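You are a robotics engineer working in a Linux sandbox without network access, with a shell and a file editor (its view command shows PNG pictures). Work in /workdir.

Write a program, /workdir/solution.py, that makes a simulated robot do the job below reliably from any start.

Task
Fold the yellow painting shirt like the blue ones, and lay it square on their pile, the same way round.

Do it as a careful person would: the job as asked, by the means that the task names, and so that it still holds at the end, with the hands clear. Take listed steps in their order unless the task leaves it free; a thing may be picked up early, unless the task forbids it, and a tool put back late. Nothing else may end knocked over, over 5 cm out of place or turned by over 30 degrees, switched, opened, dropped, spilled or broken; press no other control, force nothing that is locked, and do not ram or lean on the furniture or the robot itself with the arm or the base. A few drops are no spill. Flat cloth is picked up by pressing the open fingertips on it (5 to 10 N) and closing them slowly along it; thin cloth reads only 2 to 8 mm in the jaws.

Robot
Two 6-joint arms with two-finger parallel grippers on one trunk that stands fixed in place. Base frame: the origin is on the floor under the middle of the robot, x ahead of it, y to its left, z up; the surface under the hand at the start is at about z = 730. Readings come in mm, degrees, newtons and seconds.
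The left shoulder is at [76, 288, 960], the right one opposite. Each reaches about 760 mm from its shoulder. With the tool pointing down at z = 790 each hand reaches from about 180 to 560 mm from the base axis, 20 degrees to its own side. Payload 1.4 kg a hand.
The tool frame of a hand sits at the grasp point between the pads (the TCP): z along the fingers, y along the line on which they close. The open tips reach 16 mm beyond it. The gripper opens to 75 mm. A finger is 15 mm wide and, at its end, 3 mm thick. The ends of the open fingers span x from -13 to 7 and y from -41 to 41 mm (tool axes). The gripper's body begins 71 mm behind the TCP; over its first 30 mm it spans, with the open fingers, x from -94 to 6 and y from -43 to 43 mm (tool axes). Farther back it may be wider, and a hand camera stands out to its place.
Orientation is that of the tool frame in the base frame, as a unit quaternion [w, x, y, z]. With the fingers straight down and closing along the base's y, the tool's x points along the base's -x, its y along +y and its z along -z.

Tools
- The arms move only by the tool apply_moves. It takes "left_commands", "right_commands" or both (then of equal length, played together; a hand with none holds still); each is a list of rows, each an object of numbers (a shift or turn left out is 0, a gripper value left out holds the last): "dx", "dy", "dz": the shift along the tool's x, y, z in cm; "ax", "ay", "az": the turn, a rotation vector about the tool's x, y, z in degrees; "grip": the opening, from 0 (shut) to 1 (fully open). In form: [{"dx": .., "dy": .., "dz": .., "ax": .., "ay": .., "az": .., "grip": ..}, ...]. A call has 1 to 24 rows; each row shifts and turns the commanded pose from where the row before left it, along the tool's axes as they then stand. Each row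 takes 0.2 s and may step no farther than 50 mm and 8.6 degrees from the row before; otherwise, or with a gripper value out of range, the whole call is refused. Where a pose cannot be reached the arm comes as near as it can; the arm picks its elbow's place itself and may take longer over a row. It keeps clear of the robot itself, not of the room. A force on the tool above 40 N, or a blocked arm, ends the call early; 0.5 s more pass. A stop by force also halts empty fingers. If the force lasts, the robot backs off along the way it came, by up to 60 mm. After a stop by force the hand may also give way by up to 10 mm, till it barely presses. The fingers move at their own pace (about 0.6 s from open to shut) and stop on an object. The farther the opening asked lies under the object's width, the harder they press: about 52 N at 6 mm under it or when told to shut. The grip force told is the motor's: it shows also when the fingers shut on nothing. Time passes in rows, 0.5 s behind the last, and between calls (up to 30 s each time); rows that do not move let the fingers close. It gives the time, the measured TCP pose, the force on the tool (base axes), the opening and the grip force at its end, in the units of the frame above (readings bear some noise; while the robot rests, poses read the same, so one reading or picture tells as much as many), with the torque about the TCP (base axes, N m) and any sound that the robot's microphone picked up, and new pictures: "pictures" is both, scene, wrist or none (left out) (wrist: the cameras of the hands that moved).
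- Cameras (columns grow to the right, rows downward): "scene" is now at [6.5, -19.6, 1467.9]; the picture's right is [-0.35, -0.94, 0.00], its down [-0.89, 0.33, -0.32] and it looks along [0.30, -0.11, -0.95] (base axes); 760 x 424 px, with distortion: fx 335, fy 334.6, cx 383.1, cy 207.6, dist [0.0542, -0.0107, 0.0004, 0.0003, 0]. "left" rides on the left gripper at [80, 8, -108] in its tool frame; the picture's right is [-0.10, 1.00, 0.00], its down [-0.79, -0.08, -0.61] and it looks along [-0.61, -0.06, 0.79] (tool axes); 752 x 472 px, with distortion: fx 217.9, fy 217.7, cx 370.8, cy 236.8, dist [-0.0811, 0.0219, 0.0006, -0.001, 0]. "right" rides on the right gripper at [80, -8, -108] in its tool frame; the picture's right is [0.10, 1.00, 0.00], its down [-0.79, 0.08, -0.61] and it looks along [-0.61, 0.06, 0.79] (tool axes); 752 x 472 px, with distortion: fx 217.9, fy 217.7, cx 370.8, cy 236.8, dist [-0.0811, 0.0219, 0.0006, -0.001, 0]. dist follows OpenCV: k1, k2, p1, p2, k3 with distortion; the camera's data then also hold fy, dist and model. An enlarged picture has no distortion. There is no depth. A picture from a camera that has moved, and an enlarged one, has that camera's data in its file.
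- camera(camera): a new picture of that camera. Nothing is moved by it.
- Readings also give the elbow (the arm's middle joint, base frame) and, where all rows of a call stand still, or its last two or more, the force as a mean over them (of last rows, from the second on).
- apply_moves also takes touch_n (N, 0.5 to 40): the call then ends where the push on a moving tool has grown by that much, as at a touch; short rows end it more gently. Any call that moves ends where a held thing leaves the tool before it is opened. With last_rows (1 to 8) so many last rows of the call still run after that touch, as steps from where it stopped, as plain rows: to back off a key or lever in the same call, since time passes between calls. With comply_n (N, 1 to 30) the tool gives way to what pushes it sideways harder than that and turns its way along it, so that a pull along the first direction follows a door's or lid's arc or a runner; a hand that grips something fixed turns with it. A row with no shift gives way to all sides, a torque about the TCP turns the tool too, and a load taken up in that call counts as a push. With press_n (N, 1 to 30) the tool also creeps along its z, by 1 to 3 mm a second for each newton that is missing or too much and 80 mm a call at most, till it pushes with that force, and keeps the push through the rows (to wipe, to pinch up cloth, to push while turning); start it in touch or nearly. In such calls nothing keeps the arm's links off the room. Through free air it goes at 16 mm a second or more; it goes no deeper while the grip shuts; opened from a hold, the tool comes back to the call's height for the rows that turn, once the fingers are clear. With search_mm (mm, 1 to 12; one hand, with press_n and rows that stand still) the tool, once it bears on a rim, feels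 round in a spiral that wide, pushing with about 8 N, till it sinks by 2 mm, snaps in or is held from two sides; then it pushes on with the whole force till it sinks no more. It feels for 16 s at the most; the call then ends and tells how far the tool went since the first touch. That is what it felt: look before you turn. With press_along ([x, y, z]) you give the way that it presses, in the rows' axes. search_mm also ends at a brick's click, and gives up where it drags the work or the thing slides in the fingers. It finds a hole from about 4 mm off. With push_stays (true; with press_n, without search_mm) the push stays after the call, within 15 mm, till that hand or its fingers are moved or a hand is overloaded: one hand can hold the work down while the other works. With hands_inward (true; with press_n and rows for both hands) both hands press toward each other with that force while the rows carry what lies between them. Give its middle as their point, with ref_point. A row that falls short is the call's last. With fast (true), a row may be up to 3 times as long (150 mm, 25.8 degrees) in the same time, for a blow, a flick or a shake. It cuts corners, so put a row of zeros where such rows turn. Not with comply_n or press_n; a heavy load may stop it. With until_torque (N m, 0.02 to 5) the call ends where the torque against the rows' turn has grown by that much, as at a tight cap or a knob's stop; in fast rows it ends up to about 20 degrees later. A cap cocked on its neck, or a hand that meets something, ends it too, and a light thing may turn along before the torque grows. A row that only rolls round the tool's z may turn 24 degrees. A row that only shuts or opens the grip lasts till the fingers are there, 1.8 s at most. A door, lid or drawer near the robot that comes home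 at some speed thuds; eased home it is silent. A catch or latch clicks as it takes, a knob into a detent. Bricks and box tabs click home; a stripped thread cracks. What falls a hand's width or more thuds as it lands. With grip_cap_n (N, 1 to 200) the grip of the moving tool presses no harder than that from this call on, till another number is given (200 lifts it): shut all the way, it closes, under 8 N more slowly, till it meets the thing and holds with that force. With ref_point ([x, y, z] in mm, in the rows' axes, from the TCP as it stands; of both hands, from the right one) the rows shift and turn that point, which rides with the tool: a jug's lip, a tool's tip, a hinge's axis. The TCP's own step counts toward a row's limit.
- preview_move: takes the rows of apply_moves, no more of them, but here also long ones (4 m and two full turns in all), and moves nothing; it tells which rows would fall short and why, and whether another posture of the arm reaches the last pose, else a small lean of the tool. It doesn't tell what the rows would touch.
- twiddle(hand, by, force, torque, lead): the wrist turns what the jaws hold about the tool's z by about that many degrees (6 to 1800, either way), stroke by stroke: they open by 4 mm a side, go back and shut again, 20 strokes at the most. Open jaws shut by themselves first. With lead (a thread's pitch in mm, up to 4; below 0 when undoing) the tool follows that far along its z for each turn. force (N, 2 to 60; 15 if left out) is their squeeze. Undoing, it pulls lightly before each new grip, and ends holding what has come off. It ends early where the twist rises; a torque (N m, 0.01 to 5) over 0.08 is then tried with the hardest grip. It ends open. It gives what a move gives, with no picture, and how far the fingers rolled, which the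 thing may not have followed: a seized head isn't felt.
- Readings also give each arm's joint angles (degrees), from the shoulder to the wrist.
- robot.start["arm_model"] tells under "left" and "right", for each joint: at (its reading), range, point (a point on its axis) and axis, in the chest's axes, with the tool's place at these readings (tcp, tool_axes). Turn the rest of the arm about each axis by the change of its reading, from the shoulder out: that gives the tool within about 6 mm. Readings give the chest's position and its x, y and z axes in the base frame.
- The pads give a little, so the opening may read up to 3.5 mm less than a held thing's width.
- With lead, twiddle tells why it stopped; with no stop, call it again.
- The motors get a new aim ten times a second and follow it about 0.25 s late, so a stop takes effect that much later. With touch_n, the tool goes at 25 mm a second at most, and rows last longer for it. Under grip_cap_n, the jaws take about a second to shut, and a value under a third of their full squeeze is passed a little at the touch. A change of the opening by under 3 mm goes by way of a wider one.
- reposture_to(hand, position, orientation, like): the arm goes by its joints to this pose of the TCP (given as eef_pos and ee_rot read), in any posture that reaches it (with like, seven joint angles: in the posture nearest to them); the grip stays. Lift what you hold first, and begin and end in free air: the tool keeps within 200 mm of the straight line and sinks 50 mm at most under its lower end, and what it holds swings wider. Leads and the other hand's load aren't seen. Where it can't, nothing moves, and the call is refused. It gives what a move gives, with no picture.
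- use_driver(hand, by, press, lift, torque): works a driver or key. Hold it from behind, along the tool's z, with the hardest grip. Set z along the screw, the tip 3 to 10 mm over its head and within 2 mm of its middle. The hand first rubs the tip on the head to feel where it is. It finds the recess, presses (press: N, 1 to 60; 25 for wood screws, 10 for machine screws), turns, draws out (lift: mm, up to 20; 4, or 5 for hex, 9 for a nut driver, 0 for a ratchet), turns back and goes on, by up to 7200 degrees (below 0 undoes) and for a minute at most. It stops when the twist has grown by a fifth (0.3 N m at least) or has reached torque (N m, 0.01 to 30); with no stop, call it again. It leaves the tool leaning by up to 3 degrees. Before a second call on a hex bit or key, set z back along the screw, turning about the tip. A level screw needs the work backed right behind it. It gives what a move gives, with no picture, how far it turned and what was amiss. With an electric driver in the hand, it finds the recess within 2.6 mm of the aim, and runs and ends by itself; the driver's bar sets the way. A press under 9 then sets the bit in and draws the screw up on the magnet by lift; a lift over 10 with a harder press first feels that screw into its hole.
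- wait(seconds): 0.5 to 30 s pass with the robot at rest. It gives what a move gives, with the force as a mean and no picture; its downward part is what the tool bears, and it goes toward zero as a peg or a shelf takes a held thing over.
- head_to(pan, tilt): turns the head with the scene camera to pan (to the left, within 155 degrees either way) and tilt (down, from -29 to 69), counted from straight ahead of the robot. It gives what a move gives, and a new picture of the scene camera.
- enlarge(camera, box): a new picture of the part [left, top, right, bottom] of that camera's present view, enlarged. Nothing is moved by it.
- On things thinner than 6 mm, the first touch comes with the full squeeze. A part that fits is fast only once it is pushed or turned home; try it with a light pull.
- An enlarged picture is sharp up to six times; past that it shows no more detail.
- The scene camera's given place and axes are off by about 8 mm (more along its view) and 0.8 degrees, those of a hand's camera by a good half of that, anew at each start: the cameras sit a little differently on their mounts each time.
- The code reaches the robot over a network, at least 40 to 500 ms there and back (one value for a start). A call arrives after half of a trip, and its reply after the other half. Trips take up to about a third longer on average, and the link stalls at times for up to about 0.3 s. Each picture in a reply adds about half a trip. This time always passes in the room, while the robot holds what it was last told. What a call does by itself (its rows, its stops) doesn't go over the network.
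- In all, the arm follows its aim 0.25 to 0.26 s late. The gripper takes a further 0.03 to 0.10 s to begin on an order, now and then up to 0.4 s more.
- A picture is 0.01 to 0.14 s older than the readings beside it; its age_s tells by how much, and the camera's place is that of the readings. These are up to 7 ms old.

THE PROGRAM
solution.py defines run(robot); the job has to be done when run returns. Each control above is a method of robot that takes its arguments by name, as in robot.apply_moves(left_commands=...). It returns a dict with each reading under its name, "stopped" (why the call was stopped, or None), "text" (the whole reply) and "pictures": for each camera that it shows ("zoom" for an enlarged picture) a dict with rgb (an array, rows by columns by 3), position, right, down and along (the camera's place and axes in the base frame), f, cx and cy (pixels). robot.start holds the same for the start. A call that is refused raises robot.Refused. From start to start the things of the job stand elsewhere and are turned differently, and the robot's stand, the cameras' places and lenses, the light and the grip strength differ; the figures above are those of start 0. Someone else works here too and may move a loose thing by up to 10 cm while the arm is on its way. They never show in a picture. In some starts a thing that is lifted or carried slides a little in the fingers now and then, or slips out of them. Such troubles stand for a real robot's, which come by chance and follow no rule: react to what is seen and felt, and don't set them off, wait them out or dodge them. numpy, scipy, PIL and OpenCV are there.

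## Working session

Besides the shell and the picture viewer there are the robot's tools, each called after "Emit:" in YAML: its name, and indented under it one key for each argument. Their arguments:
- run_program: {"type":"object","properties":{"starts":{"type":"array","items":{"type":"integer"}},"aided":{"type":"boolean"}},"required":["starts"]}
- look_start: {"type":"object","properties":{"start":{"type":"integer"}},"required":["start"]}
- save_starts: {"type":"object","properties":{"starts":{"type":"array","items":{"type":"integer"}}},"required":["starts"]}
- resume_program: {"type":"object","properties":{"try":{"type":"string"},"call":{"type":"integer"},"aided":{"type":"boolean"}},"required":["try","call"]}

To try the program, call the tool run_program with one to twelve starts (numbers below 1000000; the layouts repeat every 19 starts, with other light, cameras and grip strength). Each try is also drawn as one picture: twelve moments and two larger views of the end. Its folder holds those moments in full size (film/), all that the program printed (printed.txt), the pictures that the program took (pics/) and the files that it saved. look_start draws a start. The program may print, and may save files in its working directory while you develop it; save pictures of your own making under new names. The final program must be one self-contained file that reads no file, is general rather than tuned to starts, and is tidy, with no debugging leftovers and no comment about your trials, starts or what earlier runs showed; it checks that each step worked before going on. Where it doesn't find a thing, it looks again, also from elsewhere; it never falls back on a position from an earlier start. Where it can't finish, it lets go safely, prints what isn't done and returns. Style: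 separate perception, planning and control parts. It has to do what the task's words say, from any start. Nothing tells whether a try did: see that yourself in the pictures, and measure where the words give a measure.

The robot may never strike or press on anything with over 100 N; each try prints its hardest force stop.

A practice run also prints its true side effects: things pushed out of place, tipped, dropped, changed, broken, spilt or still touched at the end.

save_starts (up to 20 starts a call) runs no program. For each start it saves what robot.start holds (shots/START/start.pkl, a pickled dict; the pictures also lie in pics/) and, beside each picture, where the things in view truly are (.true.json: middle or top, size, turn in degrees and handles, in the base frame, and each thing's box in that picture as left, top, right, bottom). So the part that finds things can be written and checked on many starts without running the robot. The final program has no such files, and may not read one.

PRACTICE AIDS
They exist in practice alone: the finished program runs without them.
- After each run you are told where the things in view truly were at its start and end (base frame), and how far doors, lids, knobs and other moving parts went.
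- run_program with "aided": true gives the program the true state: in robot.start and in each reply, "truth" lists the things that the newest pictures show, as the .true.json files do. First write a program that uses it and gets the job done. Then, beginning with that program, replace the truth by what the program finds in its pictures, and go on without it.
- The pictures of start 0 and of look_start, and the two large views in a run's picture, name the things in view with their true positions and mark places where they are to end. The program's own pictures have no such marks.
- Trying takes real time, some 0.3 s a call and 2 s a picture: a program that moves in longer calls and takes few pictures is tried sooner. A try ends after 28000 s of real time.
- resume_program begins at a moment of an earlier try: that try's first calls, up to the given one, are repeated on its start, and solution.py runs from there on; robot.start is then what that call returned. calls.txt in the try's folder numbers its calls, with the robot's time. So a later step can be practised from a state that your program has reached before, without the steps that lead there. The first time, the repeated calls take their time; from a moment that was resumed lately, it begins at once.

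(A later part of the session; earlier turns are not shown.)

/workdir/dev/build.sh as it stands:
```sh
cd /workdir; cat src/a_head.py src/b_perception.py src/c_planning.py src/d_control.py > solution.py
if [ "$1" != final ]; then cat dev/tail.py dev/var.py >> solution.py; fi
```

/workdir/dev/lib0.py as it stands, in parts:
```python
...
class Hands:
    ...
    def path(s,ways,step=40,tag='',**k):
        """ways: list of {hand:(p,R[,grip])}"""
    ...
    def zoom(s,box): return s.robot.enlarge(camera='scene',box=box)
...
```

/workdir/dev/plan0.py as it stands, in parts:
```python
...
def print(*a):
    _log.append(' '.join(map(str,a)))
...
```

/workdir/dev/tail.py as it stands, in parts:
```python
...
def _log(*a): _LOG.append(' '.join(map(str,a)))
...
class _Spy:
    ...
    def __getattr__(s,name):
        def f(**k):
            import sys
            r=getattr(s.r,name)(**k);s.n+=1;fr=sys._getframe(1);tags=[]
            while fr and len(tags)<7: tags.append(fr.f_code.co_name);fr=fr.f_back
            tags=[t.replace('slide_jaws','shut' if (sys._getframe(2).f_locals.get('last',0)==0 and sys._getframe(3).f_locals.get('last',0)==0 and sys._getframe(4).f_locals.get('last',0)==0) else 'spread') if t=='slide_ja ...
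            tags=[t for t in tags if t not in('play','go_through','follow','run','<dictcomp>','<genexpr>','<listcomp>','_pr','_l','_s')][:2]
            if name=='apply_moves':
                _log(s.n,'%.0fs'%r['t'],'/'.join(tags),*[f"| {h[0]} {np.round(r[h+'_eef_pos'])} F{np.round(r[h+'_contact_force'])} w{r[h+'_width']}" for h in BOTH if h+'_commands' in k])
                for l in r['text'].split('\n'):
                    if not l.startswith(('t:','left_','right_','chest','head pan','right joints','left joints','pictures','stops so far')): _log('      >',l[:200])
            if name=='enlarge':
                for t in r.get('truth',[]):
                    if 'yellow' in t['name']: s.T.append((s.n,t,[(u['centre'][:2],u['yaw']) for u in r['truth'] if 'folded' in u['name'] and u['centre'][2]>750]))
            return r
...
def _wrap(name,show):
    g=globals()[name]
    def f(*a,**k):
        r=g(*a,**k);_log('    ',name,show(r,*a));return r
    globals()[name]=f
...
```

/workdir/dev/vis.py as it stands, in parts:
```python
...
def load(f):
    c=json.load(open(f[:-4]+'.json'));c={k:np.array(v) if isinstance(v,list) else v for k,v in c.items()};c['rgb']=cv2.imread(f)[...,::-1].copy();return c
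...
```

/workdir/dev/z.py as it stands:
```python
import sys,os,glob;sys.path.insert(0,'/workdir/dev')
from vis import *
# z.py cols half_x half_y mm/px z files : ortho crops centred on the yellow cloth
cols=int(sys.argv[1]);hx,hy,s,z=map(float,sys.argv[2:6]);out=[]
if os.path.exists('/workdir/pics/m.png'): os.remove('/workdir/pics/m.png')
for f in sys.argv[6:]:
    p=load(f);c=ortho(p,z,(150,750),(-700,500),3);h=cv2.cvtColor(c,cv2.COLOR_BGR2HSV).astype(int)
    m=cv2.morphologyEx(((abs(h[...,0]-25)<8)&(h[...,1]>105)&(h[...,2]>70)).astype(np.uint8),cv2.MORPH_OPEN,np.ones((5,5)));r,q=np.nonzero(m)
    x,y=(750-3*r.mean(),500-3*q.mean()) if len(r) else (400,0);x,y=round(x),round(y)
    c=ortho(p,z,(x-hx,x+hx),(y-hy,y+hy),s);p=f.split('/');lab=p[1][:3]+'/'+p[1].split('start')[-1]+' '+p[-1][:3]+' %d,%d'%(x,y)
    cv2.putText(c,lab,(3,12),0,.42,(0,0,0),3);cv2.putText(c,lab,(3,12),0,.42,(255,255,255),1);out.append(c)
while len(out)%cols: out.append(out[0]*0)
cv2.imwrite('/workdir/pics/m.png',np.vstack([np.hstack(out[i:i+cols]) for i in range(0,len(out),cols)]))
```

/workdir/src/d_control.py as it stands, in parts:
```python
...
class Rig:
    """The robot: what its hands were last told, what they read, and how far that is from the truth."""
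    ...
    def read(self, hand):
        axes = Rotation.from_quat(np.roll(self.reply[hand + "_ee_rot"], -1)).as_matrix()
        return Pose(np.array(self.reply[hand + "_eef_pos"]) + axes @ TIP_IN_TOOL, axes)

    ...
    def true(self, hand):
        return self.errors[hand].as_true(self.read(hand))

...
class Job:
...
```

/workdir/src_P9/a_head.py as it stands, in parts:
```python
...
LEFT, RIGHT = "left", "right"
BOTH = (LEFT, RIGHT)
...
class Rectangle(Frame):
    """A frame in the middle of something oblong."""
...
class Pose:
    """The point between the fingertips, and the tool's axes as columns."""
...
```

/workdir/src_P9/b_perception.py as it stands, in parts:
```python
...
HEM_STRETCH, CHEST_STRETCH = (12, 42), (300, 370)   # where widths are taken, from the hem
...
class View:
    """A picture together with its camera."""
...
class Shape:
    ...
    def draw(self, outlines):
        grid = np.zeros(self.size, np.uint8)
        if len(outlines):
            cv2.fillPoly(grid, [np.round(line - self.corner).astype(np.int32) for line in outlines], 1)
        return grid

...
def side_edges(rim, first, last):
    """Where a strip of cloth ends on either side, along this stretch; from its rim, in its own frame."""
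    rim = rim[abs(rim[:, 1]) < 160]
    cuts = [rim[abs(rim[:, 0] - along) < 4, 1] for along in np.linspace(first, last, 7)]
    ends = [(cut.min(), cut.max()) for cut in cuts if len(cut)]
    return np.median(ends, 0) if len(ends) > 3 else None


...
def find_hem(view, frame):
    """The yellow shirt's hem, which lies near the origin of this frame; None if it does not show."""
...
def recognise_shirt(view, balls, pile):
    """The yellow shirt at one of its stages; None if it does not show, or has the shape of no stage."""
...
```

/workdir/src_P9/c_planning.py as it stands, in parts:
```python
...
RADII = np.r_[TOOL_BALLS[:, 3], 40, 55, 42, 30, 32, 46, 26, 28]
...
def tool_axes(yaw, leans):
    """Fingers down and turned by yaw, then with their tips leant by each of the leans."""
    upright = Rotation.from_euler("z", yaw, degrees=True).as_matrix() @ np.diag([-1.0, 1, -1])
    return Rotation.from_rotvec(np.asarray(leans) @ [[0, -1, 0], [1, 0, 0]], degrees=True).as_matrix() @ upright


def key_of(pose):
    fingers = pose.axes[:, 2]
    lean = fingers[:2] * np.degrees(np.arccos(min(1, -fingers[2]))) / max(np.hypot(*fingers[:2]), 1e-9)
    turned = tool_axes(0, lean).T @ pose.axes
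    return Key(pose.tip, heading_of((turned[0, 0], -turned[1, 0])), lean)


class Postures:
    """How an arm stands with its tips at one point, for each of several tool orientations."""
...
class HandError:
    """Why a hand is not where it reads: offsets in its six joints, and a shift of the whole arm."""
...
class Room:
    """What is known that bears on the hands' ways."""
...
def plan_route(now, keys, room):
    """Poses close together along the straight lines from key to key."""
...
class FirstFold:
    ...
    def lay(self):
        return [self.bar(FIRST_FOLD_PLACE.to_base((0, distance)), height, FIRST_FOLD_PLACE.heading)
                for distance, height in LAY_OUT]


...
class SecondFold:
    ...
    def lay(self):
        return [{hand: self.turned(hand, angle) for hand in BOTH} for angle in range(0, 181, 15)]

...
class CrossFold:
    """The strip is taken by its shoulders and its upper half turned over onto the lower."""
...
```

Emit:
run_program:
  starts: [2020,2021,2022,2023,2024,2025,2026,2028,2029,2031,2033,2038]

```text
start 2020: the program ran to its end; ended at 170 s after 81 calls; force stops 0; side effects: none; picture: runs/052_start2020/film.png
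truly, at the start (base frame, mm): yellow painting shirt middle [428.0, -54.0, 732.0], its own corners (two of the hem, then the upper outer ends) [[220.0, 141.0, 732.0], [177.0, -189.0, 732.0], [509.0, -319.0, 733.0], [574.0, 181.0, 733.0]], the middle of its top edge [629.0, -80.0, 732.0], 100% lying open; folded painting shirt middle [308.0, -483.0, 761.0], turned -89.0 degrees; folded painting shirt middle [306.0, -480.0, 740.0], turned -91.0 degrees
truly, at the end (base frame, mm): yellow painting shirt middle [301.0, -474.0, 783.0], its own corners (two of the hem, then the upper outer ends) [[365.0, -445.0, 780.0], [363.0, -498.0, 780.0], [350.0, -417.0, 791.0], [339.0, -501.0, 779.0]], the middle of its top edge [427.0, -465.0, 768.0], 29% lying open; folded painting shirt middle [307.0, -483.0, 761.0], turned -89.0 degrees; folded painting shirt middle [306.0, -480.0, 740.0], turned -91.0 degrees; door lever middle [-11.0, 501.0, 1021.0], turned to -0.0 degrees (shut 0.0, open 40.0)
truly, parts that move: door lever turns from 0 (shut) to 40 (open) degrees: -0 at the start, -0 to -0 on the way, -0 at the end
Done: the shirt lies folded on the pile.

start 2021: the program ran to its end; ended at 203 s after 89 calls; force stops 0; side effects: none; picture: runs/052_start2021/film.png
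truly, at the start (base frame, mm): yellow painting shirt middle [420.0, 84.0, 732.0], its own corners (two of the hem, then the upper outer ends) [[179.0, 237.0, 732.0], [199.0, -96.0, 732.0], [549.0, -161.0, 733.0], [520.0, 343.0, 733.0]], the middle of its top edge [623.0, 96.0, 732.0], 100% lying open; folded painting shirt middle [358.0, -383.0, 761.0], turned -89.0 degrees; folded painting shirt middle [356.0, -380.0, 740.0], turned -91.0 degrees
truly, at the end (base frame, mm): yellow painting shirt middle [352.0, -386.0, 784.0], its own corners (two of the hem, then the upper outer ends) [[438.0, -395.0, 782.0], [424.0, -415.0, 780.0], [401.0, -335.0, 789.0], [380.0, -423.0, 780.0]], the middle of its top edge [462.0, -381.0, 773.0], 26% lying open; folded painting shirt middle [358.0, -383.0, 761.0], turned -89.0 degrees; folded painting shirt middle [356.0, -380.0, 740.0], turned -91.0 degrees
truly, parts that move: door lever turns from 0 (shut) to 40 (open) degrees: -0 at the start, -0 to -0 on the way, -0 at the end
Done: the shirt lies folded on the pile.

start 2022: the program ran to its end; ended at 200 s after 82 calls; force stops 0; side effects: none; picture: runs/052_start2022/film.png
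truly, at the start (base frame, mm): yellow painting shirt middle [461.0, 57.0, 732.0], its own corners (two of the hem, then the upper outer ends) [[225.0, 217.0, 732.0], [235.0, -116.0, 732.0], [583.0, -192.0, 733.0], [568.0, 312.0, 733.0]], the middle of its top edge [664.0, 63.0, 732.0], 100% lying open; folded painting shirt middle [358.0, -383.0, 761.0], turned -89.0 degrees; folded painting shirt middle [356.0, -380.0, 740.0], turned -91.0 degrees
truly, at the end (base frame, mm): yellow painting shirt middle [342.0, -386.0, 785.0], its own corners (two of the hem, then the upper outer ends) [[420.0, -347.0, 781.0], [421.0, -407.0, 779.0], [390.0, -328.0, 791.0], [325.0, -353.0, 791.0]], the middle of its top edge [469.0, -369.0, 773.0], 29% lying open; folded painting shirt middle [358.0, -383.0, 761.0], turned -89.0 degrees; folded painting shirt middle [356.0, -380.0, 740.0], turned -91.0 degrees
truly, parts that move: door lever turns from 0 (shut) to 40 (open) degrees: -0 at the start, -0 to -0 on the way, -0 at the end
Not done: the shirt is on the pile, but an edge is off the pile's by 27 mm

start 2023: the program ran to its end; ended at 199 s after 105 calls; force stops 0; side effects: none; picture: runs/052_start2023/film.png
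truly, at the start (base frame, mm): yellow painting shirt middle [418.0, 93.0, 732.0], its own corners (two of the hem, then the upper outer ends) [[198.0, 274.0, 732.0], [177.0, -58.0, 732.0], [517.0, -166.0, 733.0], [548.0, 338.0, 733.0]], the middle of its top edge [621.0, 81.0, 732.0], 100% lying open; folded painting shirt middle [308.0, -383.0, 761.0], turned -89.0 degrees; folded painting shirt middle [306.0, -380.0, 740.0], turned -91.0 degrees
truly, at the end (base frame, mm): yellow painting shirt middle [287.0, -377.0, 783.0], its own corners (two of the hem, then the upper outer ends) [[343.0, -336.0, 780.0], [355.0, -374.0, 779.0], [339.0, -327.0, 789.0], [308.0, -386.0, 779.0]], the middle of its top edge [412.0, -384.0, 773.0], 29% lying open; folded painting shirt middle [307.0, -384.0, 761.0], turned -89.0 degrees; folded painting shirt middle [306.0, -380.0, 740.0], turned -91.0 degrees
truly, parts that move: door lever turns from 0 (shut) to 40 (open) degrees: -0 at the start, -0 to -0 on the way, -0 at the end
Done: the shirt lies folded on the pile.

start 2024: the program ran to its end; ended at 157 s after 80 calls; force stops 0; side effects: none; picture: runs/052_start2024/film.png
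truly, at the start (base frame, mm): yellow painting shirt middle [447.0, 97.0, 732.0], its own corners (two of the hem, then the upper outer ends) [[247.0, 300.0, 732.0], [191.0, -29.0, 732.0], [518.0, -171.0, 733.0], [602.0, 326.0, 733.0]], the middle of its top edge [647.0, 63.0, 732.0], 100% lying open; folded painting shirt middle [358.0, -333.0, 761.0], turned -89.0 degrees; folded painting shirt middle [356.0, -330.0, 740.0], turned -91.0 degrees
truly, at the end (base frame, mm): yellow painting shirt middle [346.0, -336.0, 784.0], its own corners (two of the hem, then the upper outer ends) [[412.0, -319.0, 780.0], [412.0, -365.0, 784.0], [413.0, -303.0, 793.0], [352.0, -319.0, 786.0]], the middle of its top edge [466.0, -333.0, 773.0], 28% lying open; folded painting shirt middle [357.0, -334.0, 761.0], turned -89.0 degrees; folded painting shirt middle [356.0, -330.0, 740.0], turned -91.0 degrees
truly, parts that move: door lever turns from 0 (shut) to 40 (open) degrees: -0 at the start, -0 to -0 on the way, -0 at the end
Done: the shirt lies folded on the pile.

start 2025: the program ran to its end; ended at 163 s after 80 calls; force stops 0; side effects: none; picture: runs/052_start2025/film.png
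truly, at the start (base frame, mm): yellow painting shirt middle [443.0, 35.0, 732.0], its own corners (two of the hem, then the upper outer ends) [[226.0, 220.0, 732.0], [199.0, -112.0, 732.0], [537.0, -225.0, 733.0], [578.0, 278.0, 733.0]], the middle of its top edge [645.0, 19.0, 732.0], 100% lying open; folded painting shirt middle [358.0, -383.0, 761.0], turned -89.0 degrees; folded painting shirt middle [356.0, -380.0, 740.0], turned -91.0 degrees
truly, at the end (base frame, mm): yellow painting shirt middle [349.0, -386.0, 784.0], its own corners (two of the hem, then the upper outer ends) [[436.0, -369.0, 782.0], [431.0, -411.0, 786.0], [399.0, -338.0, 787.0], [374.0, -377.0, 776.0]], the middle of its top edge [459.0, -388.0, 773.0], 27% lying open; folded painting shirt middle [358.0, -383.0, 761.0], turned -89.0 degrees; folded painting shirt middle [356.0, -380.0, 740.0], turned -91.0 degrees
truly, parts that move: door lever turns from 0 (shut) to 40 (open) degrees: -0 at the start, -0 to -0 on the way, -0 at the end
Done: the shirt lies folded on the pile.

start 2026: the program ran to its end; ended at 195 s after 98 calls; force stops 0; side effects: none; picture: runs/052_start2026/film.png
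truly, at the start (base frame, mm): yellow painting shirt middle [443.0, -54.0, 732.0], its own corners (two of the hem, then the upper outer ends) [[187.0, 71.0, 732.0], [243.0, -257.0, 732.0], [599.0, -283.0, 733.0], [513.0, 214.0, 733.0]], the middle of its top edge [643.0, -20.0, 732.0], 100% lying open; folded painting shirt middle [358.0, -483.0, 761.0], turned -89.0 degrees; folded painting shirt middle [356.0, -480.0, 740.0], turned -91.0 degrees
truly, at the end (base frame, mm): yellow painting shirt middle [350.0, -475.0, 783.0], its own corners (two of the hem, then the upper outer ends) [[417.0, -437.0, 781.0], [416.0, -503.0, 782.0], [405.0, -427.0, 787.0], [378.0, -465.0, 776.0]], the middle of its top edge [470.0, -480.0, 773.0], 29% lying open; folded painting shirt middle [357.0, -484.0, 761.0], turned -89.0 degrees; folded painting shirt middle [356.0, -480.0, 740.0], turned -91.0 degrees
truly, parts that move: door lever turns from 0 (shut) to 40 (open) degrees: -0 at the start, -0 to -0 on the way, -0 at the end
Done: the shirt lies folded on the pile.

start 2028: the program ran to its end; ended at 183 s after 89 calls; force stops 0; side effects: none; picture: runs/052_start2028/film.png
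truly, at the start (base frame, mm): yellow painting shirt middle [470.0, 62.0, 732.0], its own corners (two of the hem, then the upper outer ends) [[217.0, 193.0, 732.0], [265.0, -136.0, 732.0], [620.0, -171.0, 733.0], [547.0, 328.0, 733.0]], the middle of its top edge [671.0, 91.0, 732.0], 100% lying open; folded painting shirt middle [358.0, -383.0, 761.0], turned -89.0 degrees; folded painting shirt middle [356.0, -380.0, 740.0], turned -91.0 degrees
truly, at the end (base frame, mm): yellow painting shirt middle [337.0, -381.0, 783.0], its own corners (two of the hem, then the upper outer ends) [[401.0, -347.0, 781.0], [419.0, -373.0, 779.0], [381.0, -325.0, 786.0], [384.0, -398.0, 782.0]], the middle of its top edge [456.0, -377.0, 773.0], 29% lying open; folded painting shirt middle [357.0, -384.0, 761.0], turned -89.0 degrees; folded painting shirt middle [356.0, -380.0, 740.0], turned -91.0 degrees
truly, parts that move: door lever turns from 0 (shut) to 40 (open) degrees: -0 at the start, -0 to -0 on the way, -0 at the end
Done: the shirt lies folded on the pile.

start 2029: the program ran to its end; ended at 190 s after 80 calls; force stops 0; side effects: none; picture: runs/052_start2029/film.png
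truly, at the start (base frame, mm): yellow painting shirt middle [409.0, 33.0, 732.0], its own corners (two of the hem, then the upper outer ends) [[184.0, 208.0, 732.0], [171.0, -125.0, 732.0], [514.0, -224.0, 733.0], [534.0, 280.0, 733.0]], the middle of its top edge [612.0, 25.0, 732.0], 100% lying open; folded painting shirt middle [358.0, -433.0, 761.0], turned -89.0 degrees; folded painting shirt middle [356.0, -430.0, 740.0], turned -91.0 degrees
truly, at the end (base frame, mm): yellow painting shirt middle [352.0, -435.0, 784.0], its own corners (two of the hem, then the upper outer ends) [[438.0, -413.0, 781.0], [421.0, -474.0, 779.0], [396.0, -381.0, 789.0], [380.0, -460.0, 778.0]], the middle of its top edge [463.0, -428.0, 773.0], 26% lying open; folded painting shirt middle [356.0, -435.0, 761.0], turned -90.0 degrees; folded painting shirt middle [356.0, -430.0, 740.0], turned -91.0 degrees
Done: the shirt lies folded on the pile.

start 2031: the program ran to its end; ended at 179 s after 89 calls; force stops 0; side effects: none; picture: runs/052_start2031/film.png
truly, at the start (base frame, mm): yellow painting shirt middle [460.0, 155.0, 732.0], its own corners (two of the hem, then the upper outer ends) [[240.0, 336.0, 732.0], [219.0, 4.0, 732.0], [559.0, -104.0, 733.0], [591.0, 400.0, 733.0]], the middle of its top edge [663.0, 143.0, 732.0], 100% lying open; folded painting shirt middle [358.0, -333.0, 761.0], turned -89.0 degrees; folded painting shirt middle [356.0, -330.0, 740.0], turned -91.0 degrees
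truly, at the end (base frame, mm): yellow painting shirt middle [338.0, -330.0, 783.0], its own corners (two of the hem, then the upper outer ends) [[397.0, -299.0, 781.0], [410.0, -324.0, 779.0], [380.0, -272.0, 786.0], [385.0, -354.0, 781.0]], the middle of its top edge [459.0, -320.0, 773.0], 29% lying open; folded painting shirt middle [357.0, -334.0, 761.0], turned -89.0 degrees; folded painting shirt middle [356.0, -330.0, 740.0], turned -91.0 degrees
truly, parts that move: door lever turns from 0 (shut) to 40 (open) degrees: -0 at the start, -0 to -0 on the way, -0 at the end
Done: the shirt lies folded on the pile.

start 2033: the program ran to its end; ended at 193 s after 90 calls; force stops 1, the hardest at 40 N; side effects: none; picture: runs/052_start2033/film.png
truly, at the start (base frame, mm): yellow painting shirt middle [406.0, -83.0, 732.0], its own corners (two of the hem, then the upper outer ends) [[167.0, 73.0, 732.0], [182.0, -260.0, 732.0], [532.0, -330.0, 733.0], [509.0, 174.0, 733.0]], the middle of its top edge [609.0, -74.0, 732.0], 100% lying open; folded painting shirt middle [308.0, -483.0, 761.0], turned -89.0 degrees; folded painting shirt middle [306.0, -480.0, 740.0], turned -91.0 degrees
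truly, at the end (base frame, mm): yellow painting shirt middle [295.0, -486.0, 781.0], its own corners (two of the hem, then the upper outer ends) [[381.0, -433.0, 779.0], [397.0, -488.0, 784.0], [335.0, -460.0, 787.0], [328.0, -488.0, 777.0]], the middle of its top edge [394.0, -538.0, 781.0], 30% lying open; folded painting shirt middle [307.0, -483.0, 761.0], turned -89.0 degrees; folded painting shirt middle [306.0, -480.0, 740.0], turned -91.0 degrees
Looking again: stopped in row 7 (right hand): the force on the tool passed its limit at 40 N (the readings are from after the stop); the commanded pose is now the measured one
Done: the shirt lies folded on the pile.

start 2038: the program ran to its end; ended at 183 s after 96 calls; force stops 0; side effects: none; picture: runs/052_start2038/film.png
truly, at the start (base frame, mm): yellow painting shirt middle [488.0, 107.0, 732.0], its own corners (two of the hem, then the upper outer ends) [[242.0, 251.0, 732.0], [274.0, -80.0, 732.0], [626.0, -133.0, 733.0], [578.0, 369.0, 733.0]], the middle of its top edge [690.0, 127.0, 732.0], 100% lying open; folded painting shirt middle [408.0, -383.0, 761.0], turned -89.0 degrees; folded painting shirt middle [406.0, -380.0, 740.0], turned -91.0 degrees
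truly, at the end (base frame, mm): yellow painting shirt middle [398.0, -383.0, 784.0], its own corners (two of the hem, then the upper outer ends) [[471.0, -358.0, 780.0], [483.0, -400.0, 787.0], [440.0, -329.0, 788.0], [415.0, -362.0, 780.0]], the middle of its top edge [513.0, -386.0, 773.0], 28% lying open; folded painting shirt middle [407.0, -384.0, 761.0], turned -89.0 degrees; folded painting shirt middle [406.0, -380.0, 740.0], turned -91.0 degrees
truly, parts that move: door lever turns from 0 (shut) to 40 (open) degrees: -0 at the start, -0 to -0 on the way, -0 at the end
Done: the shirt lies folded on the pile.
```

```bash
cd /workdir && python3 dev/judge.py 052
```

```text
2020 pile 213x187 shirt 218x189 full [231. 198.] turn +0 worst corner 13 out 6 collar 10
2021 pile 213x187 shirt 205x172 full [218. 188.] turn -2 worst corner 17 out 8 collar 8
2022 pile 213x188 shirt 216x188 full [236. 200.] turn +9 worst corner 26 out 8 collar 10
2023 pile 211x186 shirt 221x188 full [239. 201.] turn +2 worst corner 10 out 10 collar 12
2024 pile 214x190 shirt 217x186 full [233. 193.] turn -2 worst corner 14 out 4 collar 11
2025 pile 212x187 shirt 204x180 full [222. 189.] turn -1 worst corner 16 out 7 collar 14
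2026 pile 213x187 shirt 213x191 full [234. 198.] turn +3 worst corner 14 out 7 collar 12
2028 pile 214x189 shirt 215x190 full [236. 199.] turn +5 worst corner 12 out 6 collar 17
2029 pile 214x188 shirt 206x183 full [221. 189.] turn -2 worst corner 16 out 3 collar 11
2031 pile 212x187 shirt 216x187 full [239. 195.] turn +6 worst corner 11 out 6 collar 16
2033 pile 212x186 shirt 203x203 full [226. 220.] turn +3 worst corner 14 out 8 collar 13
2038 pile 212x188 shirt 210x185 full [228. 192.] turn +1 worst corner 11 out 4 collar 13
```

View /workdir/pics/m.png

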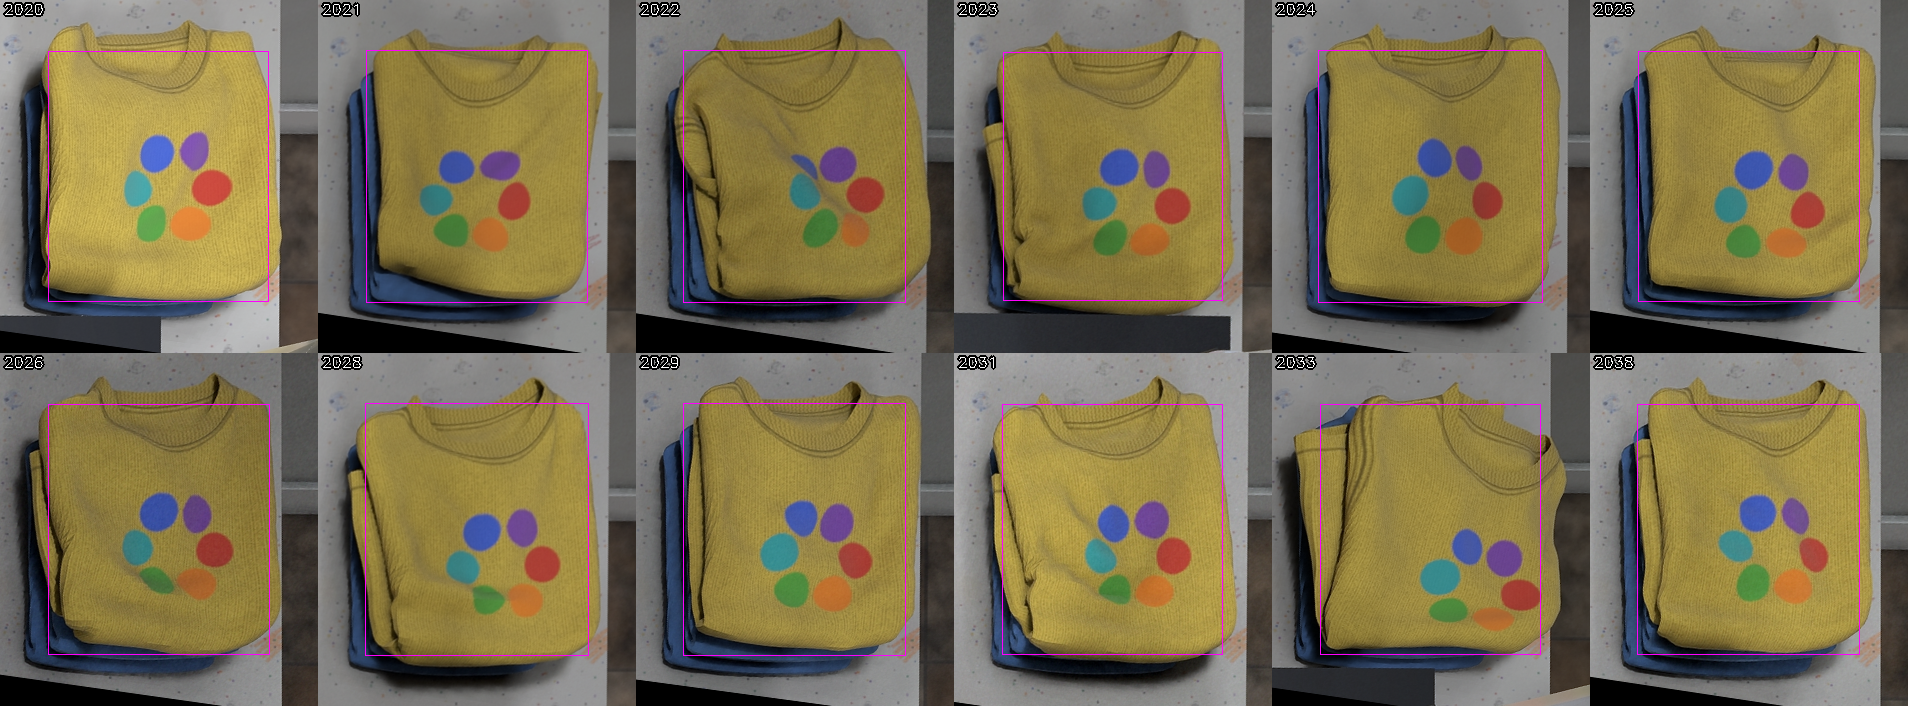

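```bash
cd /workdir && sed -n 40,90p runs/052_start2033/calls.txt | cut -c1-110 | tr '\n' ';'; ls runs/052_start2033/pics | grep png | tr '\n' ' '; cat dev/four.py | cut -c1-200
```

```text
40 90.7 s apply_moves;41 97.9 s apply_moves;42 98.2 s enlarge;43 98.8 s enlarge;44 105.5 s apply_moves;45 105.9 s camera;46 106.6 s camera;47 108.7 s apply_moves;48 110.5 s apply_moves;49 112.0 s apply_moves;50 113.6 s apply_moves;51 115.1 s apply_moves;52 116.7 s apply_moves;53 118.9 s apply_moves;54 120.2 s apply_moves;55 121.6 s apply_moves;56 123.3 s apply_moves;57 124.5 s apply_moves;58 126.2 s apply_moves;59 127.6 s apply_moves;60 133.7 s apply_moves;61 134.0 s camera;62 137.3 s apply_moves;63 138.5 s apply_moves;64 139.7 s apply_moves;65 141.5 s apply_moves;66 147.5 s apply_moves;67 147.8 s enlarge;68 148.4 s enlarge;69 149.0 s enlarge;70 149.6 s enlarge;71 155.8 s apply_moves;72 156.1 s camera;73 156.8 s camera;74 159.0 s apply_moves;75 160.6 s apply_moves;76 161.9 s apply_moves;77 163.7 s apply_moves;78 164.9 s apply_moves;79 165.2 s enlarge;80 173.1 s apply_moves;81 175.3 s apply_moves;82 176.5 s apply_moves;83 176.9 s enlarge;84 179.2 s apply_moves;85 180.4 s apply_moves;86 181.9 s apply_moves;87 184.4 s apply_moves;88 191.3 s apply_moves;89 191.7 s enlarge;90 192.2 s enlarge;000_left.png 000_right.png 000_scene.png 002_scene.png 003_zoom.png 004_zoom.png 005_zoom.png 008_left.png 009_right.png 012_zoom.png 013_zoom.png 016_left.png 017_right.png 033_zoom.png 034_zoom.png 037_left.png 038_right.png 047_left.png 054_zoom.png 055_zoom.png 058_left.png 059_right.png 078_left.png 085_zoom.png 086_zoom.png 087_zoom.png 089_zoom.png 091_left.png 092_right.png 099_zoom.png 104_zoom.png 111_zoom.png 112_zoom.png # four.py RUN : half-folded, strip, packet, end of clean runs
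import sys,glob,subprocess,cv2,numpy as np
D=sorted(glob.glob(f'runs/{sys.argv[1]}_*'));Z=[sorted(glob.glob(d+'/pics/*zoom.png')) for d in D];n=len(D);cols=[]
for i,a in((6,(200,250,2.1,735)),(8,(125,250,1.31,735)),(10,(125,135,1.31,750)),(-1,(140,125,1.47,780))):
    subprocess.run(['python3','dev/z.py','1',*map(str,a),*[z[i] for z in Z]]);im=cv2.imread('pics/m.png');im=cv2.resize(im,(im.shape[1],190*n),interpolation=cv2.INTER_AREA)
    cols.append(im[:,170:] if i==8 else im)
im=np.hstack(cols);h=190*((n+1)//2);cv2.imwrite('pics/m.png',np.hstack([im[:h],im[h:2*h]]))
```

View /workdir/runs/052_start2033/film.png

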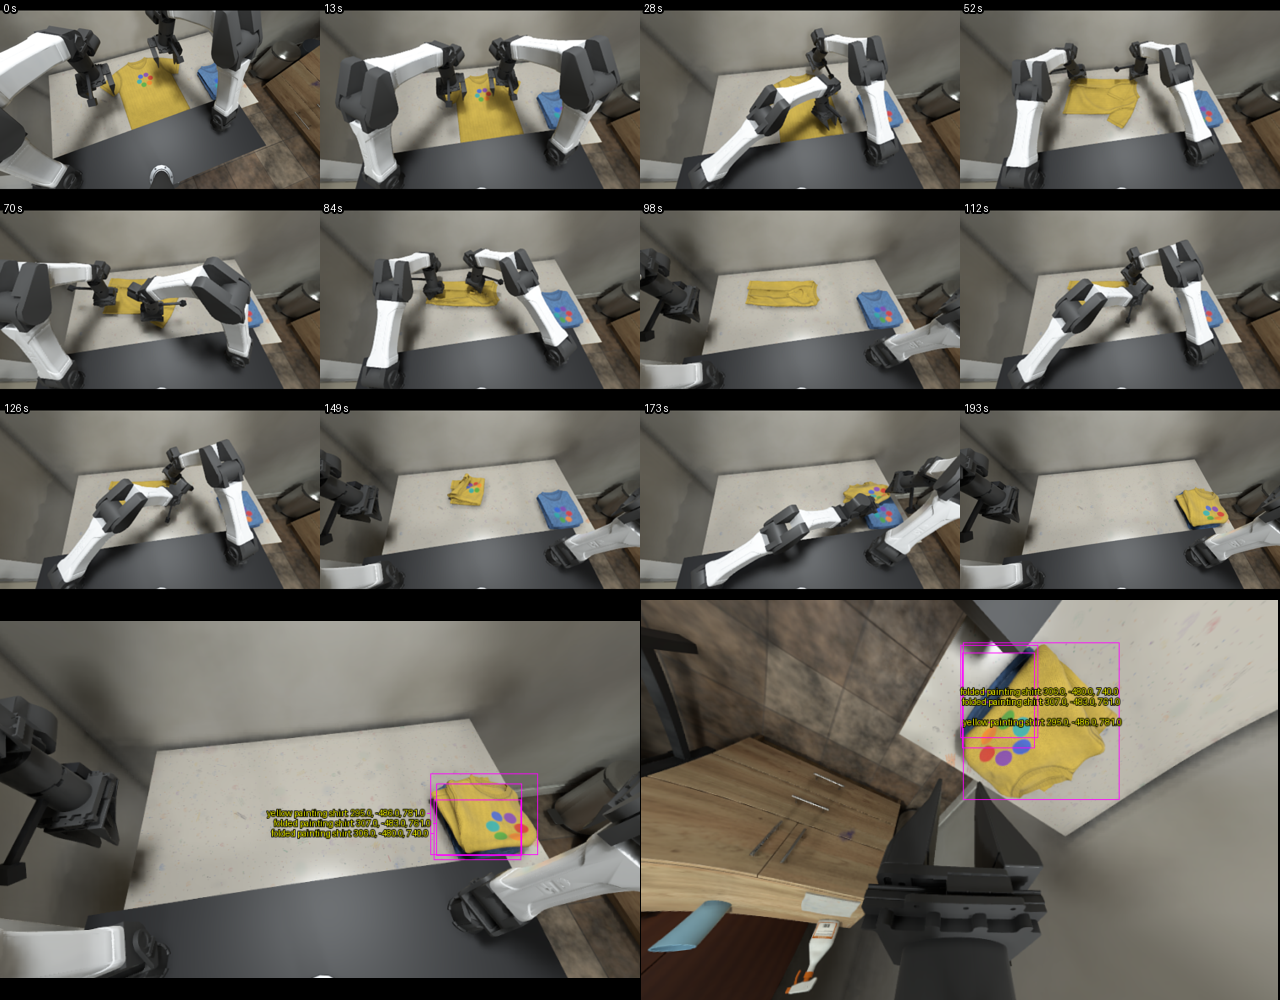

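```bash
cd /workdir && cat > dev/t31.py <<'EOF'
import sys,json,glob,numpy as np,cv2
sys.path.insert(0,'dev');from final_052 import *
np.set_printoptions(precision=0,suppress=True)
def V(p):
    j=json.load(open(p[:-3]+'json'));j['rgb']=cv2.imread(p)[...,::-1];return View(j),j
d='runs/052_start2033/pics/'
v,j=V(d+'055_zoom.png');pile=Rectangle(np.array([303,-483.]),0,214,178)
s=recognise_shirt(v,np.zeros((1,4)),pile);print(s.frame)
room=Room({h:HandError(h) for h in BOTH},pile)
p=CrossFold(s.frame,s.shape,room);print(p.grips)
vl,j=V(d+'078_left.png');h=find_hem(vl,p.drawn_hem);print(h,side_edges(p.rim,*HEM_STRETCH),vl.position)
now={h:Pose(k.tip,tool_axes(k.yaw,k.lean)) for h,k in p.grips.items()}
W=plan_route(now,p.draw()+p.lay(h),room)
for a,b in list(zip(W[LEFT],W[RIGHT]))[-8:]:
    A,B=Postures(LEFT,a.tip,a.axes).balls[0],Postures(RIGHT,b.tip,b.axes).balls[0]
    g=cdist(A,B)-np.add.outer(RADII,RADII)
    print(a.tip,key_of(a).lean,b.tip,key_of(b).lean,'maxx %.0f'%(B[:,0]+RADII).max(),'gap %.0f'%g.min(),np.unravel_index(g.argmin(),g.shape))
for n in('058_left','059_right'): print(V(d+n+'.png')[0].position)
EOF
python3 dev/t31.py; python3 - <<'EOF'
import cv2,numpy as np
d='/workdir/runs/052_start2033/pics/';e='/workdir/runs/052_start2022/pics/'
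import glob
Z=sorted(glob.glob(e+'*zoom.png'))
f=lambda p:(lambda a:cv2.resize(a,(int(a.shape[1]*300/a.shape[0]),300)))(cv2.imread(p))
A=np.hstack([f(d+'055_zoom.png'),f(d+'078_left.png'),f(d+'086_zoom.png')]);B=np.hstack([f(Z[6]),f(Z[8]),f(Z[10])])
w=max(A.shape[1],B.shape[1]);g=lambda a:np.pad(a,((0,0),(0,w-a.shape[1]),(0,0)))
cv2.imwrite('/workdir/pics/m.png',np.vstack([g(A),g(B)]))
EOF
```

```text
Rectangle(origin=array([499.,  43.]), heading=np.float64(-97.9797558095942), length=np.float64(431.0625494280492), width=np.float64(182.08924548372514))
{'left': Key(tip=array([ 426., -142.,  734.]), yaw=np.float64(-12.979755809594195), lean=array([39., -9.]), firmness=1.0, level=True), 'right': Key(tip=array([ 549., -153.,  734.]), yaw=np.float64(35.020244190405805), lean=array([20., 14.]), firmness=1.0, level=True)}
Hem(end=np.float64(4.443711964342559), sides=array([-75., 153.])) [-77.  93.] [310.  75. 858.]
[433. -77. 845.] [ 37. -26.] [ 559. -101.  810.] [22.  0.] maxx 614 gap 51 (np.int64(1), np.int64(7))
[439. -37. 843.] [ 36. -33.] [564. -61. 806.] [25. -0.] maxx 611 gap 51 (np.int64(3), np.int64(5))
[445.   2. 842.] [ 36. -36.] [570. -21. 802.] [33. -0.] maxx 599 gap 36 (np.int64(3), np.int64(5))
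[445.  33. 830.] [ 37. -43.] [572.   9. 800.] [36.  2.] maxx 594 gap 51 (np.int64(3), np.int64(5))
[446.  63. 818.] [ 34. -46.] [575.  39. 798.] [40.  4.] maxx 588 gap 58 (np.int64(3), np.int64(5))
[449.  87. 800.] [ 34. -46.] [579.  63. 787.] [44.  4.] maxx 583 gap 55 (np.int64(3), np.int64(5))
[452. 112. 782.] [ 34. -46.] [583.  87. 775.] [47.  8.] maxx 580 gap 60 (np.int64(3), np.int64(0))
[455. 136. 764.] [ 34. -46.] [586. 111. 764.] [47. 16.] maxx 587 gap 68 (np.int64(3), np.int64(0))
[282. -81. 845.]
[ 442. -226.  885.]
```

View /workdir/pics/m.png

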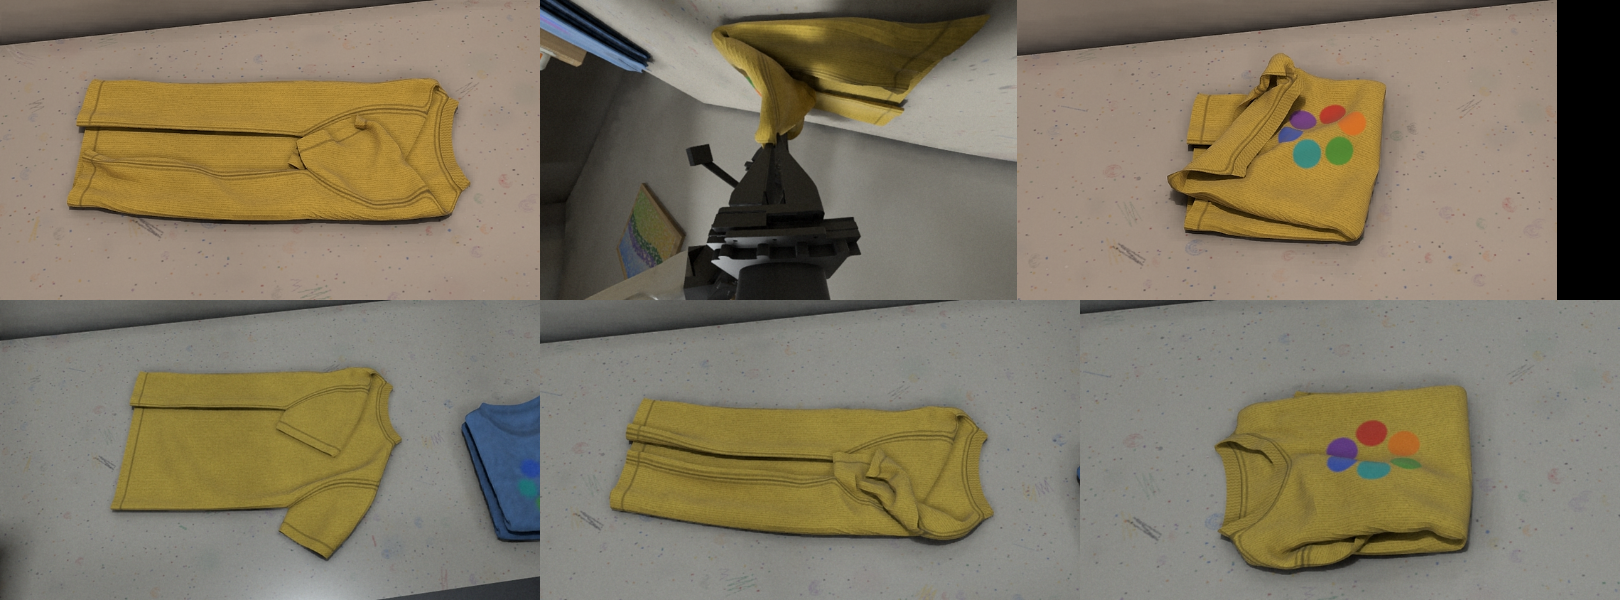

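```bash
cd /workdir && python3 - <<'EOF'
import glob,re,numpy as np
R=[]
for r in('039','040','045','049','051'):
  for d in glob.glob(f'runs/{r}_*'):
    t=open(d+'/log.txt').read()
    for l in t.split('\n'):
        for m in re.finditer(r'\| ([lr]) \[(.*?)\] F\[(.*?)\]',l):
            R.append((np.linalg.norm(np.array(m[3].split(),float)),d[5:8]+'/'+d[14:],l.split('|')[0],m[0]))
R.sort(reverse=True)
for r in R[:12]: print('%.0f'%r[0],*r[1:])
print()
for r in [r for r in R if 'fold_across' in r[2] and '| r' in r[3]][:8]: print('%.0f'%r[0],*r[1:])
EOF
python3 - <<'EOF'
t=open('/workdir/dev/tail.py').read()
t=t.replace("""w{r[h+'_width']}" for""","""w{r[h+'_width']} q{np.round(r[h+'_joint angles'])}" for""")
open('/workdir/dev/tail.py','w').write(t)
EOF
cat > dev/var.py <<'EOF'
_VARIANTS={}
_PICS=False
def _stop(self,shirt): raise SystemError
Job.stack=_stop
_fo=Rig.follow
def _l(self,keys,*a):
    try: return _fo(self,keys,*a)
    finally:
        p=self.told[RIGHT];_log('      told r',p.tip,key_of(p).lean,Postures(RIGHT,p.tip,p.axes).margin,'true',self.true(RIGHT).tip,key_of(self.true(RIGHT)).lean)
Rig.follow=_l
_wrap('find_hem',lambda r,*a:r)
EOF
sh dev/build.sh; python3 -c "import solution"
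```

```text
20 049/1002 62 123s let_go/fold_across  | r [584. 187. 790.] F[-14. -14.   4.]
20 051/2014 81 149s settle/square_up  | l [ 222. -412.  824.] F[  4. -19.  -5.]
20 049/131 58 128s settle/fold_across  | r [530. 125. 776.] F[-14. -14.   3.]
19 039/506 85 159s let_go/stack  | l [ 262. -404.  804.] F[  6. -18.  -3.]
19 039/506 78 154s carry/stack  | l [ 286. -409.  817.] F[  4. -18.  -5.]
19 049/502 58 126s settle/fold_across  | r [544. 122. 773.] F[-14. -12.   3.]
18 040/506 83 158s carry/stack  | l [ 286. -411.  820.] F[-6. 17.  4.]
18 039/497 97 176s let_go/stack  | l [ 258. -401.  801.] F[  6. -17.  -4.]
18 049/496 83 163s settle/square_up  | l [ 273. -399.  806.] F[  5. -17.  -5.]
18 040/131 74 146s let_go/fold_across  | r [582. 152. 875.] F[13. 13. -1.]
18 051/499 16 37s touch/pinch  | r [634.  33. 756.] F[-15.  -8.   7.]
18 039/506 55 114s carry/fold_across  | r [538. -14. 870.] F[-15. -10.  -3.]

20 049/1002 62 123s let_go/fold_across  | r [584. 187. 790.] F[-14. -14.   4.]
20 049/131 58 128s settle/fold_across  | r [530. 125. 776.] F[-14. -14.   3.]
19 049/502 58 126s settle/fold_across  | r [544. 122. 773.] F[-14. -12.   3.]
18 040/131 74 146s let_go/fold_across  | r [582. 152. 875.] F[13. 13. -1.]
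18 039/506 55 114s carry/fold_across  | r [538. -14. 870.] F[-15. -10.  -3.]
18 040/502 76 150s settle/fold_across  | r [532. 110. 770.] F[-12. -13.   4.]
18 039/502 61 127s let_go/fold_across  | r [570. 171. 768.] F[-14. -11.   3.]
17 051/138 69 142s let_go/fold_across  | r [563. 156. 783.] F[-13. -11.   4.]
```

Emit:
run_program:
  starts: [2033]
  aided: true

```text
start 2033: the program ran to its end; ended at 148 s after 68 calls; force stops 0; side effects: none; picture: runs/053_start2033/film.png
truly, at the start (base frame, mm): yellow painting shirt middle [406.0, -83.0, 732.0], its own corners (two of the hem, then the upper outer ends) [[167.0, 73.0, 732.0], [182.0, -260.0, 732.0], [532.0, -330.0, 733.0], [509.0, 174.0, 733.0]], the middle of its top edge [609.0, -74.0, 732.0], 100% lying open; folded painting shirt middle [308.0, -483.0, 761.0], turned -89.0 degrees; folded painting shirt middle [306.0, -480.0, 740.0], turned -91.0 degrees
truly, at the end (base frame, mm): yellow painting shirt middle [508.0, 57.0, 742.0], its own corners (two of the hem, then the upper outer ends) [[494.0, 132.0, 739.0], [536.0, 144.0, 735.0], [449.0, 97.0, 748.0], [543.0, 106.0, 738.0]], the middle of its top edge [511.0, 172.0, 732.0], 27% lying open; folded painting shirt middle [308.0, -483.0, 761.0], turned -89.0 degrees; folded painting shirt middle [306.0, -480.0, 740.0], turned -91.0 degrees
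```

```bash
cd /workdir; sed -n '/a strip$/,$p' runs/053_start2033/log.txt | grep -v "pinch\|side_edges" | cut -c1-260
```

```text
SURVEY 43 a strip
44 104s travel/take | l [ 394. -145.  824.] F[-1.  1.  2.] w38.4 q[ 59.  48.   0.  79.  16. 119.  32.] | r [ 526. -157.  815.] F[-2. -2.  2.] w37.8 q[ 16.  41.   0.  88.  25.  84. -17.]
      told r [ 528.9 -150.9  799.3] [22.1 13.3] [29.8] true [ 537.5 -151.8  806.5] [23.8 15.5]
     locate_hand [-6.4  4.3  0.3] [ 0.4 -0.1 -1.2] q0.99
     locate_hand [-3.5  1.8  0.5] [ 0.1  0.1 -0.5] q1.00
     miss [ 1.3 -2.3  7.4] [ 0.6 -0.1  3.8] elbow 77.1 93.2
     miss [ 1.  -3.3  8.6] elbow 76.7
60 131s carry/fold_across | l [418.   7. 851.] F[ 4. -2. -2.] w5.3 q[ 36.  22.   0. 124. -16.  86.  26.] | r [537. -25. 811.] F[ 8.  6. -0.] w4.7 q[ 33.  60.   0.  54.  43. 104.  15.]
      told r [552.1 -25.1 799.1] [27.7 -0.1] [12.1] true [551.3 -23.1 801. ] [27.   2.2]
     find_hem Hem(end=np.float64(3.0225482364718173), sides=array([-73.9, 125.5]))
62 134s carry/fold_across | l [440. 144. 776.] F[ 2. -2. -2.] w5.3 q[  7.  36.   0. 134. -38.  52.  15.] | r [559. 102. 769.] F[-4. -4.  2.] w4.7 q[ 42.  68.   0.  56.  11. 110.  28.]
      told r [575.7 108.3 758. ] [46.8 12.7] [12.7] true [577.6 106.2 766. ] [46.5 14.4]
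63 135s settle/fold_across | l [439. 144. 774.] F[ 2. -1.  1.] w5.3 q[  7.  37.   0. 134. -40.  52.  15.] | r [561. 104. 765.] F[-6. -4.  2.] w4.7 q[ 42.  70.   0.  54.  11. 110.  28.]
64 137s let_go/fold_across | l [429. 189. 766.] F[-1. -1.  0.] w28.3 q[ -1.  37.   0. 134. -32.  46.   7.] | r [581. 155. 763.] F[-11.  -9.   2.] w27.7 q[41. 79.  0. 42.  5. 97. 32.]
      told r [595.2 159.9 754.1] [45.8 28.6] [6.6] true [599.5 160.5 764.4] [46.3 30.6]
65 140s let_go/fold_across | l [408. 220. 850.] F[ 0. -0. -2.] w28.3 q[ -7.  16.   0. 136.  -8.  42.   0.] | r [582. 152. 856.] F[ 8.  8. -3.] w27.7 q[40. 65.  0. 53.  4. 96. 32.]
      told r [595.7 160.4 858.4] [49.5 32.8] [11.5] true [600.4 157.9 859.3] [49.8 34.5]
66 147s travel/park | l [261. 354. 980.] F[ 2. -0.  1.] w28.3 q[-15.  -9.   0. 112.  72.  85. -19.] | r [ 158. -533.  980.] F[ 1.  1. -1.] w27.7 q[-67.   4.   0. 101.  74.  87. -10.]
      told r [ 159.7 -534.1  963.5] [ 3.  -0.5] [13.9] true [ 160.5 -541.7  965.5] [ 5.8 -1.6]
     fit_rectangle Y [515.1  62.7] h86.9 218x179
     recognise_shirt ('folded', 39065)
_STATE= [[-0.0, 2.1, -13.9], [[[-0.29, 0.22, -0.1, 1.33, -0.24, -4.06, 11.84, 12.43, 0.69], [-3.9, 0.0, 2.4]], [[-1.22, 0.07, -0.2, -1.65, 1.99, 1.61, -4.75, 0.81, 1.89], [1.5, -2.7, -4.6]]]]
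SURVEY 68 folded
```

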